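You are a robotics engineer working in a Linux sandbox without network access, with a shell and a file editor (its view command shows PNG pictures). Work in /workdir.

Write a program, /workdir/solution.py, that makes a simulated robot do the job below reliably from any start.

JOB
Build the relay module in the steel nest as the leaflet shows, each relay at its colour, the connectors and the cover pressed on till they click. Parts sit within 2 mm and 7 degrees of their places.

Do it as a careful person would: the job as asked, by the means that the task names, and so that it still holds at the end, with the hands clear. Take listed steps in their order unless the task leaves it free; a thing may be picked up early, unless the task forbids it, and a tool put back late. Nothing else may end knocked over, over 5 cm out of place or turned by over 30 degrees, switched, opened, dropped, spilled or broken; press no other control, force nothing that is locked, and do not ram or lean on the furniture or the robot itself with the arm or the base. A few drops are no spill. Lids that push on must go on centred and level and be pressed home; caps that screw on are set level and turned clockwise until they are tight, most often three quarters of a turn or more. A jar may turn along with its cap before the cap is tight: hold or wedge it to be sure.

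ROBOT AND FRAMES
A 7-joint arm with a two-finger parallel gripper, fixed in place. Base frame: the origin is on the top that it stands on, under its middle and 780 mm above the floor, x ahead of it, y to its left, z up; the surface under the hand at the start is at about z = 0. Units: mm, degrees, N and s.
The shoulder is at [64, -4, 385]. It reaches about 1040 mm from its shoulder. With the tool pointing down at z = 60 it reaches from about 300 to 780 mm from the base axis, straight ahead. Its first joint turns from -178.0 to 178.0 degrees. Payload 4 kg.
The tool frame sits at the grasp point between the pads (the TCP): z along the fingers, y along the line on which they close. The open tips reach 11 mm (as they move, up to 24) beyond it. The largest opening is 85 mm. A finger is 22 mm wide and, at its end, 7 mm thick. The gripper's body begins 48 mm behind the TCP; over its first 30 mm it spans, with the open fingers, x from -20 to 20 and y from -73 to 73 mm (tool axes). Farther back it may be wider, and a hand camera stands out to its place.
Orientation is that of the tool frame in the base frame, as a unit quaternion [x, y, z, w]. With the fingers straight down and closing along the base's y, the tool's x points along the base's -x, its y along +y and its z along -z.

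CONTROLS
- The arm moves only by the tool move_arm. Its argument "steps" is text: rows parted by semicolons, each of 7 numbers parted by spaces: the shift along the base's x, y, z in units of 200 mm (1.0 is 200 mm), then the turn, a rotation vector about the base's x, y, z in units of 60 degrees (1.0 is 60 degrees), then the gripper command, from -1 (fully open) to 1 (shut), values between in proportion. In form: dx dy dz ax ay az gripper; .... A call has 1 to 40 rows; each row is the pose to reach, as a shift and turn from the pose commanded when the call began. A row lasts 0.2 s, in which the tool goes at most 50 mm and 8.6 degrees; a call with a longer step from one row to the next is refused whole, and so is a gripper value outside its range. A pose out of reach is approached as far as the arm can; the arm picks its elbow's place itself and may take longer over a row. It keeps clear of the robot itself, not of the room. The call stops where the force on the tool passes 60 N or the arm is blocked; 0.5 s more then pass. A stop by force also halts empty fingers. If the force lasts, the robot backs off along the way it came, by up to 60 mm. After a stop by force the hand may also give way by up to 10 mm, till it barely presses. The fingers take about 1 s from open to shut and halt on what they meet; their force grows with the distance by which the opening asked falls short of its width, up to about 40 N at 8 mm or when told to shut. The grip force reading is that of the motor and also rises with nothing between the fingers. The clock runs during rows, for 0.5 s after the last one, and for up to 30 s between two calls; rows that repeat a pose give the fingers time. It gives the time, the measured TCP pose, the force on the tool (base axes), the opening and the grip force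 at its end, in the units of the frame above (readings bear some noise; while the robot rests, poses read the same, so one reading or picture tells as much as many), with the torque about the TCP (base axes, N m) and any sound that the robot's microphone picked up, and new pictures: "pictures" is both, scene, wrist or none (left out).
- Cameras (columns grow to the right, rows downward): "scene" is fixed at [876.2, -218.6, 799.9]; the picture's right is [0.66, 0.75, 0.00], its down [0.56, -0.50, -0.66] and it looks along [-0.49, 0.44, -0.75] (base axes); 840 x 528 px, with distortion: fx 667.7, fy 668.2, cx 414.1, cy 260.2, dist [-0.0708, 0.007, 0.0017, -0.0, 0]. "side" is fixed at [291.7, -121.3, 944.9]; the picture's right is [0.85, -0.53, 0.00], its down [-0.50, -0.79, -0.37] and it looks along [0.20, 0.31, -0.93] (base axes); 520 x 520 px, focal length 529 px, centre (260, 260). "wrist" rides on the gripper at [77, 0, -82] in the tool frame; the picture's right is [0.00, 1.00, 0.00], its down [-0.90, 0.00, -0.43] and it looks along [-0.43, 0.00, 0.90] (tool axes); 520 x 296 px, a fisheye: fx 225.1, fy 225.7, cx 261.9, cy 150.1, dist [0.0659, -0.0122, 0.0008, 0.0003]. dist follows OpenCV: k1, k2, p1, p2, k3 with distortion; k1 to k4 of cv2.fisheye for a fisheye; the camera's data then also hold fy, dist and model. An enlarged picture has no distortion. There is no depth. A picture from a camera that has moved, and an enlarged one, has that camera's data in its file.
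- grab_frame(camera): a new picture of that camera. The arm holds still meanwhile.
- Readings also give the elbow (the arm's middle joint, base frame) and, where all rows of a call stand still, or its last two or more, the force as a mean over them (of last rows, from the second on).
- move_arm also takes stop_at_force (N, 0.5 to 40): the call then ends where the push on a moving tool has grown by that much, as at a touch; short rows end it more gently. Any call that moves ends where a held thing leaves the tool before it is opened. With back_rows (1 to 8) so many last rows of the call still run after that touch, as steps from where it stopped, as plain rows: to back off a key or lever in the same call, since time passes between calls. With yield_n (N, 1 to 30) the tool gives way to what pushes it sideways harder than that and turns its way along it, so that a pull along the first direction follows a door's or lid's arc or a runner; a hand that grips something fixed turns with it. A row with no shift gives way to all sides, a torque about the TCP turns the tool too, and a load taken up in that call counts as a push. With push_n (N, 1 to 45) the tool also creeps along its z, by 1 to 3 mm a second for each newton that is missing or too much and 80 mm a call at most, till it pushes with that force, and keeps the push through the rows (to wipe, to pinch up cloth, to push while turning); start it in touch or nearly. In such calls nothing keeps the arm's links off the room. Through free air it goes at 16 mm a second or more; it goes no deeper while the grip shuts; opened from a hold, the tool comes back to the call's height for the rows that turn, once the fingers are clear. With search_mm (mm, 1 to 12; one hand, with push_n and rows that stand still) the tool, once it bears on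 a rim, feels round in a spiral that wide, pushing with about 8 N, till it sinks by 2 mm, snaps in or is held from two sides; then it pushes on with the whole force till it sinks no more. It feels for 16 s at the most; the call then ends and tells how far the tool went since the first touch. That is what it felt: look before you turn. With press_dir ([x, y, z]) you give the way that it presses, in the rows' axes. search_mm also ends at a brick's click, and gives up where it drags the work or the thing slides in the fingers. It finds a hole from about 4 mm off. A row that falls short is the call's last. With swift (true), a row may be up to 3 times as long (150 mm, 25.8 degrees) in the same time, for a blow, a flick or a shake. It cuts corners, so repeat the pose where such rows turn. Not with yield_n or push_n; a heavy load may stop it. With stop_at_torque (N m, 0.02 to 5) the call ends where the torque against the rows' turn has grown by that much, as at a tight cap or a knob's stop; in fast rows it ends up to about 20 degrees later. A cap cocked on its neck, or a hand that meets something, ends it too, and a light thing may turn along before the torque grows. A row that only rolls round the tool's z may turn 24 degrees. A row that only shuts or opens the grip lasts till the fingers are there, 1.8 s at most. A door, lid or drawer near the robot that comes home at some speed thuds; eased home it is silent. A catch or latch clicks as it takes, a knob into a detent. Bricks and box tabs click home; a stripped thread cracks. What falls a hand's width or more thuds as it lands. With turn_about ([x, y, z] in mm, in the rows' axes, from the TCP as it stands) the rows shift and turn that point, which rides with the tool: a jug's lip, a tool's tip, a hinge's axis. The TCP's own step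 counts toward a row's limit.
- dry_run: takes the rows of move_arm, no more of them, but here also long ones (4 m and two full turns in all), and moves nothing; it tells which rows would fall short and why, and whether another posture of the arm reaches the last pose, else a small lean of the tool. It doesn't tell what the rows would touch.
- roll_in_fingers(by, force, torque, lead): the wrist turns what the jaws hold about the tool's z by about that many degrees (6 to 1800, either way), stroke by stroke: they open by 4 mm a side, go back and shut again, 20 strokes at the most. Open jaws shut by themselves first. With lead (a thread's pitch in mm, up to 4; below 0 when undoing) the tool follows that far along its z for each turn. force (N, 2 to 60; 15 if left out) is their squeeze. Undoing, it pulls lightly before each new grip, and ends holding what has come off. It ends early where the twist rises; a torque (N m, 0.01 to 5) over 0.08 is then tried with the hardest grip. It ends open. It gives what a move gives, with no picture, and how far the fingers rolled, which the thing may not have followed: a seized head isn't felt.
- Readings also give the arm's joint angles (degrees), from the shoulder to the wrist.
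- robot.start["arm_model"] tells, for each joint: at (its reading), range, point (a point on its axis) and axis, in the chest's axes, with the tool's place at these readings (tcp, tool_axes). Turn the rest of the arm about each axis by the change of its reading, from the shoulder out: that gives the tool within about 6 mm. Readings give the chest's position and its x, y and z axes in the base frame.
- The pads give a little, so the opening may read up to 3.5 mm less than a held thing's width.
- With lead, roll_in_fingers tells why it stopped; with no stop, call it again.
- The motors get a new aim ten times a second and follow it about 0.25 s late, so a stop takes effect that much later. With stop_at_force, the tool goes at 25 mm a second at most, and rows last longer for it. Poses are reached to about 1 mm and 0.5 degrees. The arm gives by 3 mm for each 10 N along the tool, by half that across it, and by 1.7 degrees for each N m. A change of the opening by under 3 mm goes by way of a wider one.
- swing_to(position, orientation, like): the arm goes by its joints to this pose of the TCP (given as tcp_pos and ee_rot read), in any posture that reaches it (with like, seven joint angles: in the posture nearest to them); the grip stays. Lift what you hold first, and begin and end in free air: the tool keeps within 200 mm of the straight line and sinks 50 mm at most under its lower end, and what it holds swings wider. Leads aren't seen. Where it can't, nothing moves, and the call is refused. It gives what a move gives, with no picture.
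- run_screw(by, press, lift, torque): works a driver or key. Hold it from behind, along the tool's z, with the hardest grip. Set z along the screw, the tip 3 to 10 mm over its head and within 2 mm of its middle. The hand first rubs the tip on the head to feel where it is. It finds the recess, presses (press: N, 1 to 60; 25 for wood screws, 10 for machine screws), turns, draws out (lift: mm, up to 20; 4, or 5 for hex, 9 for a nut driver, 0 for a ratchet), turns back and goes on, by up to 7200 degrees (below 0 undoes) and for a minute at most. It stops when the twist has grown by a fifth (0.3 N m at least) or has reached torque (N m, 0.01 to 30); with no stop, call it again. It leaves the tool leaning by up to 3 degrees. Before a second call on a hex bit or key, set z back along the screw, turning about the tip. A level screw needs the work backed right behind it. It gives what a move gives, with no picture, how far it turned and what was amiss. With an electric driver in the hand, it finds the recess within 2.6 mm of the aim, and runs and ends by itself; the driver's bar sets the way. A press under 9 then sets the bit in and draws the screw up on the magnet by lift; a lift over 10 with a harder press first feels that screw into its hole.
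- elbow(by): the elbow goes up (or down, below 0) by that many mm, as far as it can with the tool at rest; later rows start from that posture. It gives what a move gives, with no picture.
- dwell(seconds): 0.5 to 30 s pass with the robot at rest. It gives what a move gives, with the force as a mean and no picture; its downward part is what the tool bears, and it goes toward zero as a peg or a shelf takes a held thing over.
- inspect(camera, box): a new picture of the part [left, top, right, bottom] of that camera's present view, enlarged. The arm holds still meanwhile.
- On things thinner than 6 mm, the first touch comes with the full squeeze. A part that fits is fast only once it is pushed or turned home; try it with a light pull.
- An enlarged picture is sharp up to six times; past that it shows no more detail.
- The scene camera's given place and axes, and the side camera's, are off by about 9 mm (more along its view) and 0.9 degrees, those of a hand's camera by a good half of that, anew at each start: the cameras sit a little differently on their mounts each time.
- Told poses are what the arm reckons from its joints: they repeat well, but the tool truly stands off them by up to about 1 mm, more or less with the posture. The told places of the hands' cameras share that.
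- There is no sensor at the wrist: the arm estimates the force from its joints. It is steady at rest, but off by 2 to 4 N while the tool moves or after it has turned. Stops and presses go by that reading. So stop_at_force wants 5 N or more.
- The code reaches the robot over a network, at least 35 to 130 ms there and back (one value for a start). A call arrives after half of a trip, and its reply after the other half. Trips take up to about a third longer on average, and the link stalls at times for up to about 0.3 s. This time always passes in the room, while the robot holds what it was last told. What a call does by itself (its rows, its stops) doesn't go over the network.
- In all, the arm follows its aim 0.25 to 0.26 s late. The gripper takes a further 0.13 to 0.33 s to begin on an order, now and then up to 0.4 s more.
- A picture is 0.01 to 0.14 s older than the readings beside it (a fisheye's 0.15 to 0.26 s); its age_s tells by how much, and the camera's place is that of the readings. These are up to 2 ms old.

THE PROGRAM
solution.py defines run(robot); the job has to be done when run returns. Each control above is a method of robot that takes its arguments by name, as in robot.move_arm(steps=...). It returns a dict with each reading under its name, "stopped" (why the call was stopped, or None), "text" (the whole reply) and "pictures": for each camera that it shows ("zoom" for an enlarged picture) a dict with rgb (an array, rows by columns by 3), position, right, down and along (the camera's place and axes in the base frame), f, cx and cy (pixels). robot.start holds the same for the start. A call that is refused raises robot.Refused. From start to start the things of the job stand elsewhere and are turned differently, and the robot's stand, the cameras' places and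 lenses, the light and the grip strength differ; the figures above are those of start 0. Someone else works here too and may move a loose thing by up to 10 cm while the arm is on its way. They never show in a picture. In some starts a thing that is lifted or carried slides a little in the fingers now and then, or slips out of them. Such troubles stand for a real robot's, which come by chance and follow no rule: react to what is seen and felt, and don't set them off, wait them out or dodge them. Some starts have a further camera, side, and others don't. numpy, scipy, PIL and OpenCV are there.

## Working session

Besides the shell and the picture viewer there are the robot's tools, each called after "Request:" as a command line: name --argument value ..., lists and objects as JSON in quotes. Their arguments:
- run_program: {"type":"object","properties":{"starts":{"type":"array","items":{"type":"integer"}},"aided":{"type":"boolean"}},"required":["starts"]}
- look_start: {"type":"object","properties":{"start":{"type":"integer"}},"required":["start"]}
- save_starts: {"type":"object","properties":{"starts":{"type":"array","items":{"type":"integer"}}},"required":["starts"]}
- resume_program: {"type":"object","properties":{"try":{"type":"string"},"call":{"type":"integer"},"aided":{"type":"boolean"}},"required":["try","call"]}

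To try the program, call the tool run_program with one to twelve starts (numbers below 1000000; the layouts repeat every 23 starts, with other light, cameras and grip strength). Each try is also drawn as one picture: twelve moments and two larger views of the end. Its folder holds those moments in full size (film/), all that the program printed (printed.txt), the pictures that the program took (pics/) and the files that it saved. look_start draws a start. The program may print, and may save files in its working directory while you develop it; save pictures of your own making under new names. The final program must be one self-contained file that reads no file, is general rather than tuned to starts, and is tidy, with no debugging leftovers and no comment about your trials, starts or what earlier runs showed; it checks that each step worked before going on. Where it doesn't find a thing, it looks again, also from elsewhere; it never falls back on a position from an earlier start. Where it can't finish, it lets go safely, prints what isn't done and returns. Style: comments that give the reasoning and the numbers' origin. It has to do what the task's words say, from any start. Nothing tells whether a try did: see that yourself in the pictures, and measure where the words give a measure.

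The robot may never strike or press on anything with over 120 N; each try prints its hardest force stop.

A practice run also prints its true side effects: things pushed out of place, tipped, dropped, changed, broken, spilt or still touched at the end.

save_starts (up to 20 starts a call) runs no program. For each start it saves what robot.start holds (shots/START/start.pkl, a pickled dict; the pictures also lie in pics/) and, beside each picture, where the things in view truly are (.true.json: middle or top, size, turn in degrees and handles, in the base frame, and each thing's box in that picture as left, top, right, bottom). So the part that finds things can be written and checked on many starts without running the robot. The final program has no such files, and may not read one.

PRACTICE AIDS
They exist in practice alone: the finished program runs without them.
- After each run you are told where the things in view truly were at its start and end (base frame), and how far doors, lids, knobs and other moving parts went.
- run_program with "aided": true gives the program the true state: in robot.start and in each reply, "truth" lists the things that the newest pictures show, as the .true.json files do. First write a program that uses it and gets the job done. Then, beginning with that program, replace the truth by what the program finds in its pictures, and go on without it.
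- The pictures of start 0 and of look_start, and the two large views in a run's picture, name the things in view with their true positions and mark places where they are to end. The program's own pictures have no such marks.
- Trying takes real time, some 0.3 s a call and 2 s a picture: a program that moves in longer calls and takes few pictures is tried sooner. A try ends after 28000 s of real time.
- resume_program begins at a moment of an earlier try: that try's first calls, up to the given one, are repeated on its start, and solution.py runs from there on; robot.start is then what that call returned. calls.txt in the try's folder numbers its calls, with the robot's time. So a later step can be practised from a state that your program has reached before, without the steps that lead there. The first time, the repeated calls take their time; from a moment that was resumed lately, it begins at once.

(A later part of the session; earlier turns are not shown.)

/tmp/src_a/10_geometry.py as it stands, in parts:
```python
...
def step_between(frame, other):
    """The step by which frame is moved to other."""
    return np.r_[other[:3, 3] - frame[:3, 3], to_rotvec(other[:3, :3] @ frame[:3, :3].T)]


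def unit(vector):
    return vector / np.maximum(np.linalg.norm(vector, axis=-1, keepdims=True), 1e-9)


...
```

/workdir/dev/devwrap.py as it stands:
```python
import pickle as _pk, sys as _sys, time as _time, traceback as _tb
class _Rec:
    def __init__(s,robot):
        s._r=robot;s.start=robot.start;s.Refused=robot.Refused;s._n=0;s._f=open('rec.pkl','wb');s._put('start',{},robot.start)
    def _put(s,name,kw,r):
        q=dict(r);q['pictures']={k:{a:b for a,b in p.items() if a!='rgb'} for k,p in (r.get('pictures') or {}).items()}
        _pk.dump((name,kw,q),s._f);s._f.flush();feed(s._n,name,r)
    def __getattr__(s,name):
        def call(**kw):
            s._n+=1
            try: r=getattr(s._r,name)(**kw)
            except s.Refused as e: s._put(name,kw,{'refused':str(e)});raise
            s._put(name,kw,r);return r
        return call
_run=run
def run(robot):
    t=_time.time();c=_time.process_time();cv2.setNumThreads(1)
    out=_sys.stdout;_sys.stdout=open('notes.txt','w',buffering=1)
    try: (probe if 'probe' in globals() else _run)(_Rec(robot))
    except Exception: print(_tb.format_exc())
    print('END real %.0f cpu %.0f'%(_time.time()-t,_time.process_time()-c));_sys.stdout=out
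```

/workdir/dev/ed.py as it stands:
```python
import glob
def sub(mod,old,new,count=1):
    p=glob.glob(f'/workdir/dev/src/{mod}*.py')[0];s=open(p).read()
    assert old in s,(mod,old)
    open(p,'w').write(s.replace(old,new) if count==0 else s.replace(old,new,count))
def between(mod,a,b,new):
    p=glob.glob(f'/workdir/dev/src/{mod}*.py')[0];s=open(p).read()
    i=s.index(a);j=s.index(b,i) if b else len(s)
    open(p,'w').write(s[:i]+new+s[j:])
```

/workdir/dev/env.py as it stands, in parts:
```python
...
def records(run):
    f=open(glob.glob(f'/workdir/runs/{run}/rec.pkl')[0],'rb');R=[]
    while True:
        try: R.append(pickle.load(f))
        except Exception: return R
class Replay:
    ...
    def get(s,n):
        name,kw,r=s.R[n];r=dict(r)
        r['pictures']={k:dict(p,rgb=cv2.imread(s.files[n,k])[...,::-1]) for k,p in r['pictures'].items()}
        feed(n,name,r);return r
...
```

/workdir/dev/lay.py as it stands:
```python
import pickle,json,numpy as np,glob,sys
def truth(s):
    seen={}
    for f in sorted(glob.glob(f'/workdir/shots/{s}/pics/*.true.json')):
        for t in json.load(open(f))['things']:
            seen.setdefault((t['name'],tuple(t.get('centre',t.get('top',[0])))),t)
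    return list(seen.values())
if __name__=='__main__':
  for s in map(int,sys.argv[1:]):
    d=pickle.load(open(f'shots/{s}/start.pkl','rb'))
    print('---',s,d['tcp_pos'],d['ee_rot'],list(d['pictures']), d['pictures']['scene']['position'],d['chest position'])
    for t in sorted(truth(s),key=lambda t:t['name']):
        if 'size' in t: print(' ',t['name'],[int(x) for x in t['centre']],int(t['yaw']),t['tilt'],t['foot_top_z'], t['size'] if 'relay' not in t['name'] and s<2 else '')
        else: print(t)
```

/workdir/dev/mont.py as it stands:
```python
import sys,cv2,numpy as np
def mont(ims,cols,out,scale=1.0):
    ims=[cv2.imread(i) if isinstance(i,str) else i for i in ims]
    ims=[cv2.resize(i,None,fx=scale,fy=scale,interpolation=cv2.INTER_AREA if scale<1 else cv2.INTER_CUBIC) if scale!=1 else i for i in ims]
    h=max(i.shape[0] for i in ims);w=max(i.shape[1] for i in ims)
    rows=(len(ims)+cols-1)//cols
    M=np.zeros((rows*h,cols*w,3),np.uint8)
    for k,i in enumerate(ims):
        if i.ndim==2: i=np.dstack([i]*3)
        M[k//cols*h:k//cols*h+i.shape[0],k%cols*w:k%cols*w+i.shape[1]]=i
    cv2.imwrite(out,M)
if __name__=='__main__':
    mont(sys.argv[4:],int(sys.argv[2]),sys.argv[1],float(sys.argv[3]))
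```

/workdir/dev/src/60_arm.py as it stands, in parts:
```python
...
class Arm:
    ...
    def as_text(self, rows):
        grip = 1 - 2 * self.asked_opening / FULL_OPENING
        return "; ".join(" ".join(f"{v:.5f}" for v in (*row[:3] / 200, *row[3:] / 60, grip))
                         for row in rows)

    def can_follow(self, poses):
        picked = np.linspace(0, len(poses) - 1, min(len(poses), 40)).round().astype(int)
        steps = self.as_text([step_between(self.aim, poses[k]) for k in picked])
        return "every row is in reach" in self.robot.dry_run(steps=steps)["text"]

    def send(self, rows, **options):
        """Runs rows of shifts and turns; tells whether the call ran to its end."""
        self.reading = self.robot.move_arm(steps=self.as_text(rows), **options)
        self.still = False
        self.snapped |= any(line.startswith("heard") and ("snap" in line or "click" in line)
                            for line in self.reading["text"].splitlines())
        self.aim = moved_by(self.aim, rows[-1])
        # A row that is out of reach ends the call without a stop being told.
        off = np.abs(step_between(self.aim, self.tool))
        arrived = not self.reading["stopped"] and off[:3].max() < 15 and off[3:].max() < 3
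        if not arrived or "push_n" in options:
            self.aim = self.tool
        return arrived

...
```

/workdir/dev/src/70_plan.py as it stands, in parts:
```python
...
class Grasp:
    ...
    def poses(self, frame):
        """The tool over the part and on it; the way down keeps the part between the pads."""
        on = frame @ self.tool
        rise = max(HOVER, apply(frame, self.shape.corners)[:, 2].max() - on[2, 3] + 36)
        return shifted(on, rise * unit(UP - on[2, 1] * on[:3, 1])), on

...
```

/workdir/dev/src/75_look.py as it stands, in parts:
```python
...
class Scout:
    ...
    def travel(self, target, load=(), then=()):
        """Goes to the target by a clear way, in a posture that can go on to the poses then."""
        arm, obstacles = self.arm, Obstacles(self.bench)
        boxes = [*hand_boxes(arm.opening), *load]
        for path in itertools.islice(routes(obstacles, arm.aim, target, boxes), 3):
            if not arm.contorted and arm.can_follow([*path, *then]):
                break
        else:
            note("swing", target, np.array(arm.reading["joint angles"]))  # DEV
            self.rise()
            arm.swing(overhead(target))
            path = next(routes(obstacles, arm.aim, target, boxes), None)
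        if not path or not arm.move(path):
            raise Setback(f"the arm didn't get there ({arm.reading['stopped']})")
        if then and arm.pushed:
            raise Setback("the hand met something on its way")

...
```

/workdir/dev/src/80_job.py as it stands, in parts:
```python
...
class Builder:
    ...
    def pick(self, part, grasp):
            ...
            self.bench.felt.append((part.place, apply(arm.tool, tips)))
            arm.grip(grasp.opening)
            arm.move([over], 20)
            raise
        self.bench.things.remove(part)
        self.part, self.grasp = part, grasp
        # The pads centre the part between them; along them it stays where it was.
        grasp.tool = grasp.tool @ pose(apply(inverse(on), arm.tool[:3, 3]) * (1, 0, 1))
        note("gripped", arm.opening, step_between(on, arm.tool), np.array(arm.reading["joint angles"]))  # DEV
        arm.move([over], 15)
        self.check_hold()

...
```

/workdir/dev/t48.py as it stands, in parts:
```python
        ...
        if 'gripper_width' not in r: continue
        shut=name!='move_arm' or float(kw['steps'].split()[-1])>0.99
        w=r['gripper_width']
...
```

```bash
cd /workdir/runs; for d in $(ls -d 02[7-9]*_start*); do grep -v "^ \|heard\| fit \|slide " $d/notes.txt | grep -B3 " swing " | grep -A1 "gripped" | grep " swing " | sed "s/^/$d /" | cut -c1-125; done; cat 02[7-9]*/notes.txt | grep -c " side "; cd ../dev; python - <<'E'
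from env import *
R=records('029_start610')
for n in (840,841,842,843,844,845):
    r=R[n][2];print(n,R[n][0],r['text'][:330].replace('\n',' | ') if R[n][0]!='move_arm' else (r['tcp_pos'],r['joint angles']))
print(R[845][1]);print(R[845][2]['joint angles'])
E
```

```text
027_start231 106 swing (536.0 270.0 89.8 yaw 145.6 -z 7.5) [26.1 75.6 5.7 33.5 -13.1 73.9 -65.4]
027_start231 518 swing (532.9 248.6 112.1 yaw -34.4 -z 0.1) [32.4 79.9 20.2 21.3 -22.2 75.7 110]
027_start231 639 swing (533.7 271.6 105.4 yaw 145.7 -z 7.6) [3.7 42.6 -3.4 126 -12 16.7 -39.2]
027_start237 511 swing (371.5 235.9 105.2 yaw -179.9 -z 7.5) [26.2 69.7 -1.4 47.6 -6 59 -118]
027_start237 561 swing (439.1 236.2 105.6 yaw -179.9 -z 7.5) [21.5 69.7 19.1 49.4 -28.5 63 -91.2]
028_start471 734 swing (410.0 274.3 109.4 yaw 74.7 -z 15.0) [26.8 53.9 -6.2 90 -9.1 22.7 -136]
028_start472 561 swing (481.9 349.6 103.7 yaw -40.1 -z 0.0) [13.3 55.7 -42.2 110 60.1 39.9 54.1]
028_start473 145 swing (549.5 216.1 108.7 yaw 45.0 -z 0.0) [38.7 49.6 36.8 111 -50 36.5 -104]
028_start476 441 swing (514.4 242.5 111.1 yaw -59.5 -z 0.0) [24.6 78.1 -23.3 27.9 22.7 71.5 97.8]
029_start601 670 swing (468.1 421.6 69.9 yaw -64.9 -x 45.0) [-5.7 93.1 -73.9 69.7 42.6 51.4 73.2]
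029_start602 916 swing (532.2 237.0 113.1 yaw -36.9 -z 45.0) [-12.8 86.7 -73.4 59.7 34.6 89.9 101]
029_start608 633 swing (440.8 208.3 113.6 yaw -0.7 -z 37.6) [-53 92.2 -75.5 124 -57.7 -29.5 -21.4]
029_start610 288 swing (527.2 311.0 109.2 yaw -40.2 -z 0.0) [33.6 62.7 -30.8 74.3 35.1 52.4 72.1]
029_start610 843 swing (418.6 355.2 134.2 yaw -40.0 +x 34.0) [50.8 72.4 -14.1 51.8 51.2 58.8 77.9]
51
840 move_arm ([573.2, 497.9, 76.6], [50.8, 72.4, -14.1, 51.8, 51.2, 58.8, 77.9])
841 dry_run would fall short: row 25, 26, 27, 28, 29 (row 25: joint 7 at its end (1 is at the shoulder); short by 1.0 mm and 48.0 degrees; another posture of the arm reaches the last pose)
842 dry_run would fall short: row 30, 31, 32, 33, 34 (row 30: joint 7 at its end (1 is at the shoulder); short by 0.0 mm and 45.0 degrees; another posture of the arm reaches the last pose)
843 dry_run would fall short: row 25, 26, 27, 28, 29 (row 25: joint 6, 7 at its end (1 is at the shoulder); short by 1.0 mm and 48.0 degrees; another posture of the arm reaches the last pose)
844 move_arm ([529.7, 456.2, 359.9], [37.4, 57.1, -32.4, 27.1, 26.9, 99.2, 109.2])
845 swing_to time_s: 1048.7 | tcp_pos: [438.2, 390.3, 362.8] | ee_rot: [0.999, 0.048, -0.001, -0.001] | wrist_force: [2.3, 2.7, 0.5] | torque: [-0.56, 0.7, 0.31] | gripper_width: 0.0 | grip_force: 17.1 | joint angles: [42.1, 34.3, -6.7, 67.0, 3.7, 78.9, -42.9] | elbow: [238.9, 154.8, 733.0] | chest position: [-0.2, -0.1, 384.8] | chest axes: [[1.0, 0.0, 0.0], [
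{'position': [418.59395396112444, 355.159239111204, 359.99999999999994], 'like': [44.724284041606836, 28.714664349205453, 0.0, 76.88267475127428, 0.0, 74.40266089952027, -84.76899199897076], 'orientation': [0.939559109930674, -0.3423867388586762, -2.840338378749765e-17, 3.600266336913321e-17]}
[42.1, 34.3, -6.7, 67.0, 3.7, 78.9, -42.9]
```

```bash
cd /workdir/dev; grep -l "elbow" ../runs/*/calls.txt | head -3; python - <<'E'
from env import *
for run,n in (('027_start231',106),('027_start231',518),('027_start231',639),('027_start237',511),('027_start237',561),('028_start471',734),('028_start472',561),('028_start473',145),('028_start476',441),('029_start610',288)):
    R=records(run);k=n
    while R[k][0]=='dry_run': k-=1
    print(run,n,R[k][2]['tcp_pos'],R[k][2]['joint angles'])
    for j in range(k+1,n+1): print('    ',R[j][1]['steps'].count(';')+1,R[j][2]['text'].replace('would fall short: ','').replace(' (1 is at the shoulder)','')[:120])
    j=n+1
    while R[j][0]!='inspect' and j<n+8: j+=1
    print('   ->',R[j-1][2].get('joint angles'))
E
```

```text
../runs/009_start0/calls.txt
027_start231 106 [672.6, 324.5, 79.8] [26.1, 75.6, 5.7, 33.5, -13.1, 73.9, -65.4]
     27 row 24, 25, 26, 27 (row 24: joint 7 at its end; short by 0.0 mm and 26.0 degrees; another posture of the arm reaches the
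     31 row 26, 27, 28, 29, 30, 31 (row 26: joint 7 at its end; short by 0.0 mm and 36.0 degrees; another posture of the arm rea
     31 row 24, 25, 26, 27, 28, 29, 30, 31 (row 24: joint 4 at its end; short by 3.0 mm and 272.0 degrees; another posture of th
   -> [34.9, 52.3, 2.8, 89.0, 7.8, 35.9, 106.0]
027_start231 518 [707.8, 373.4, 92.3] [32.4, 79.9, 20.2, 21.3, -22.2, 75.7, 110.5]
     29 row 1 (row 1: joint 4 at its end; short by 13.0 mm and 0.0 degrees; another posture of the arm reaches the last pose)
     30 row 1 (row 1: joint 4 at its end; short by 13.0 mm and 0.0 degrees; another posture of the arm reaches the last pose)
     29 row 1, 2 (row 1: joint 4 at its end; short by 97.0 mm and 0.0 degrees; another posture of the arm reaches the last pose)
   -> [28.0, 50.0, 0.8, 88.0, -1.1, 41.7, -61.4]
027_start231 639 [373.8, 66.2, 80.1] [3.7, 42.6, -3.4, 126.1, -12.0, 16.7, -39.2]
     33 row 27, 29, 30, 31, 32, 33 (row 27: joint 7 at its end; short by 0.0 mm and 4.0 degrees; another posture of the arm reac
     33 row 29, 30, 31, 32, 33 (row 29: joint 7 at its end; short by 26.0 mm and 0.0 degrees; another posture of the arm reaches
     27 row 24, 25, 26, 27 (row 24: joint 7 at its end; short by 2.0 mm and 23.0 degrees; another posture of the arm reaches the
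   -> [35.2, 50.6, 2.6, 88.9, 8.0, 37.9, 105.8]
027_start237 511 [663.7, 344.4, 80.0] [26.2, 69.7, -1.4, 47.6, -6.0, 59.0, -118.0]
     38 row 24, 25, 26, 27, 28, 29, 30, 31, 32 (row 24: joint 6, 7 at its end; short by 2.0 mm and 71.0 degrees; another posture
     40 row 24, 25, 26, 27, 28, 29, 30, 31, 32, 33 (row 24: joint 6, 7 at its end; short by 0.0 mm and 78.0 degrees; another pos
     40 row 21, 22, 23, 24, 25, 26, 27, 28, 29, 30, 31, 32 (row 21: joint 7 at its end; short by 1.0 mm and 105.0 degrees; anoth
   -> [43.8, 39.1, 4.2, 123.4, 10.2, 12.3, 129.7]
027_start237 561 [708.1, 212.5, 79.4] [21.5, 69.7, 19.1, 49.4, -28.5, 63.0, -91.2]
     37 row 24, 25, 26, 27, 28, 29, 30, 31 (row 24: joint 6, 7 at its end; short by 1.0 mm and 62.0 degrees; another posture of 
     40 row 25, 26, 27, 28, 29, 30, 31, 32, 33 (row 25: joint 7 at its end; short by 1.0 mm and 66.0 degrees; another posture of
     40 row 22, 23, 24, 25, 26, 27, 28, 29, 30, 31 (row 22: joint 7 at its end; short by 1.0 mm and 85.0 degrees; another postur
   -> [35.8, 41.9, 1.7, 113.3, 9.3, 18.7, 136.9]
028_start471 734 [552.4, 343.5, 84.0] [26.8, 53.9, -6.2, 90.0, -9.1, 22.7, -135.8]
     27 row 24, 25, 26, 27 (row 24: joint 7 at its end; short by 2.0 mm and 95.0 degrees; another posture of the arm reaches the
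     31 row 28, 29, 30, 31 (row 28: joint 7 at its end; short by 0.0 mm and 94.0 degrees; another posture of the arm reaches the
     27 row 24, 25, 26, 27 (row 24: joint 7 at its end; short by 2.0 mm and 95.0 degrees; another posture of the arm reaches the
   -> None
028_start472 561 [383.7, 277.8, 78.1] [13.3, 55.7, -42.2, 109.8, 60.1, 39.9, 54.1]
     27 row 25, 26, 27 (row 25: joint 7 at its end; short by 1.0 mm and 56.0 degrees; another posture of the arm reaches the las
     29 row 26, 27, 28, 29 (row 26: joint 7 at its end; short by 0.0 mm and 46.0 degrees; another posture of the arm reaches the
     30 row 25, 26, 27, 28, 29, 30 (row 25: joint 7 at its end; short by 0.0 mm and 37.0 degrees; another posture of the arm rea
   -> [39.3, 52.2, -0.2, 84.5, 0.3, 43.2, -80.0]
028_start473 145 [476.7, 106.6, 89.4] [38.7, 49.6, 36.8, 111.1, -50.0, 36.5, -104.2]
     26 row 24, 25, 26 (row 24: joint 7 at its end; short by 2.0 mm and 111.0 degrees; another posture of the arm reaches the la
     30 row 26, 27, 28, 29, 30 (row 26: joint 7 at its end; short by 0.0 mm and 99.0 degrees; another posture of the arm reaches
     30 row 24, 25, 26, 27, 28, 29, 30 (row 24: joint 6, 7 at its end; short by 0.0 mm and 85.0 degrees; another posture of the 
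   -> [23.7, 50.6, -0.2, 87.4, 0.4, 42.1, 20.9]
028_start476 441 [699.6, 367.2, 93.4] [24.6, 78.1, -23.3, 27.9, 22.7, 71.5, 97.8]
     33 row 27, 28, 29, 30, 31, 32, 33 (row 27: joint 7 at its end; short by 0.0 mm and 67.0 degrees; another posture of the arm
     33 row 30, 31, 32, 33 (row 30: joint 7 at its end; short by 0.0 mm and 51.0 degrees; another posture of the arm reaches the
     28 row 25, 26, 27, 28 (row 25: joint 7 at its end; short by 1.0 mm and 52.0 degrees; another posture of the arm reaches the
   -> [28.1, 48.7, 0.2, 91.7, -0.1, 39.9, -87.5]
029_start610 288 [445.8, 441.9, 82.3] [33.6, 62.7, -30.8, 74.3, 35.1, 52.4, 72.1]
     27 row 25, 26, 27 (row 25: joint 7 at its end; short by 1.0 mm and 63.0 degrees; another posture of the arm reaches the las
     31 row 27, 28, 29, 30, 31 (row 27: joint 7 at its end; short by 0.0 mm and 57.0 degrees; another posture of the arm reaches
     31 row 25, 26, 27, 28, 29, 30, 31 (row 25: joint 7 at its end; short by 0.0 mm and 52.0 degrees; another posture of the arm
   -> [34.2, 52.9, 1.3, 81.4, -1.4, 45.7, -72.7]
```

```bash
cd /workdir/dev; grep -A3 -B1 "elbow" ../runs/009_start0/printed.txt | head -12 | cut -c1-200; cat > /tmp/e.py <<'E'
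from ed import *
between('60','    def can_follow','    def send','''    def can_follow(self, poses):
        rows = [np.zeros(6)]
        for k in np.linspace(0, len(poses) - 1, min(len(poses), 40)).round().astype(int):
            step = step_between(self.aim, poses[k])
            # Past half a turn, the rotation vector has to go on growing and not flip over.
            ways = step, step - np.r_[0, 0, 0, 360 * unit(step[3:])]
            rows.append(min(ways, key=lambda way: np.linalg.norm(way - rows[-1])))
        return "every row is in reach" in self.robot.dry_run(steps=self.as_text(rows[1:]))["text"]

''')
sub('75','''            if not arm.contorted and arm.can_follow([*path, *then]):
                break
''','''            # A swing goes high, and what drops from there bounces far, so a load avoids it.
            if (load or not arm.contorted) and arm.can_follow([*path, *then]):
                break
''')
E
PYTHONPATH=. python /tmp/e.py; grep -n "def unit" -A3 src/10*; cat chaos2.py; cat build.py
```

```text
near [2, 47, 2, 135, 67, -2, 70] [366.0, 3.0, 674.0] 48.4 None [1.9, 0.6, 0.1, 1.2, 0.4, 136.8]
elbow [2, 47, 2, 135, 67, -2, 70] [366.0, 3.0, 674.0] 49.4 None [1.7, 0.5, -0.3, 1.2, 0.4, 136.9]
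near [22, 50, 29, 137, 81, -22, 174] [363.0, 116.0, 653.0] 53.1 None [1.9, 0.8, -0.4, -0.9, 0.5, 136.8]
far [25, 65, 46, 88, 125, -51, 116] [410.0, 159.0, 556.0] 55.4 None [1.6, 0.2, -0.4, -0.6, 0.7, 136.6]
61:def unit(vector):
62-    return vector / np.maximum(np.linalg.norm(vector, axis=-1, keepdims=True), 1e-9)
63-
64-
def probe(robot):
    B=Builder(robot);B.scout.get_bearings();arm=B.arm
    rng=np.random.default_rng(int(abs(B.bench.centre[0])*1000));plain=B.insert;S=B.bench.seats
    w=np.array([.8,.5,.5,.5,.5,1.3,1.3,.8,.8,.8,.8,1.2]);todo={int(k):'seat' for k in rng.choice(12,3,replace=False,p=w/w.sum())}
    if 7 not in todo and 8 not in todo: todo[int(rng.choice([7,8]))]='lift'
    print('PLAN',todo)
    def insert(seat,goal):
        how=todo.pop(S.index(seat),None)
        if not how: return plain(seat,goal)
        if how=='seat':
            B.carry(goal);k=20/seat.shape.radius
            arm.move([shifted(arm.aim@pose(rot=turn('y',k*rng.uniform(-20,20))),(*rng.uniform(-3.5,3.5,2),-rng.uniform(0,12)))])
        else: arm.move([shifted(arm.aim,-24*UP+rng.choice([-1,1])*rng.uniform(3,6)*arm.aim[:3,1])])
        note('CHAOS',how,B.held);arm.grip(arm.opening+8);arm.grip(0);raise Setback('dropped')
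    B.insert=insert
    for seat in S:
        try: B.fill(seat)
        except (Setback,robot.Refused) as e:
            print('FAILED',seat.name,e,true_of(seat.name));B.free_hand();break
    B.withdraw()
import sys,glob
src=''.join(open(f).read().rstrip('\n')+'\n\n\n' for f in sorted(glob.glob('/workdir/dev/src/*.py'))).rstrip('\n')+'\n'
if sys.argv[1]=='final': src=''.join(l for l in src.splitlines(True) if not l.rstrip().endswith('# DEV'))
else:
    src+=open('/workdir/dev/devnote.py').read()
    if len(sys.argv)>2: src+=open(sys.argv[2]).read()
    src+=open('/workdir/dev/devwrap.py').read()
compile(src,'s','exec');open('/workdir/solution.py','w').write(src);print(len(src.splitlines()),'lines')
```

```bash
cd /workdir/dev; python build.py final; python lint.py; python build.py dev chaos2.py; cp -r src src_bak_030
```

```text
2400 lines
long 1332 101 SEEN_CLOSE = 0.56       # the same after the longer search in close vi
long 1507 102 return sum(other.shape is thing.shape and other.distance(thing.place) 
long 1841 101 tools = [tips_at(spot - 2 * UP, heading(ahead) + yaw, lean) for yaw in
long 1843 102 tool = shifted(tool, (np.min((spot - apply(tool, SHUT_TIPS)) @ ahead) 
attrs never read set()
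undefined set()
2527 lines
```

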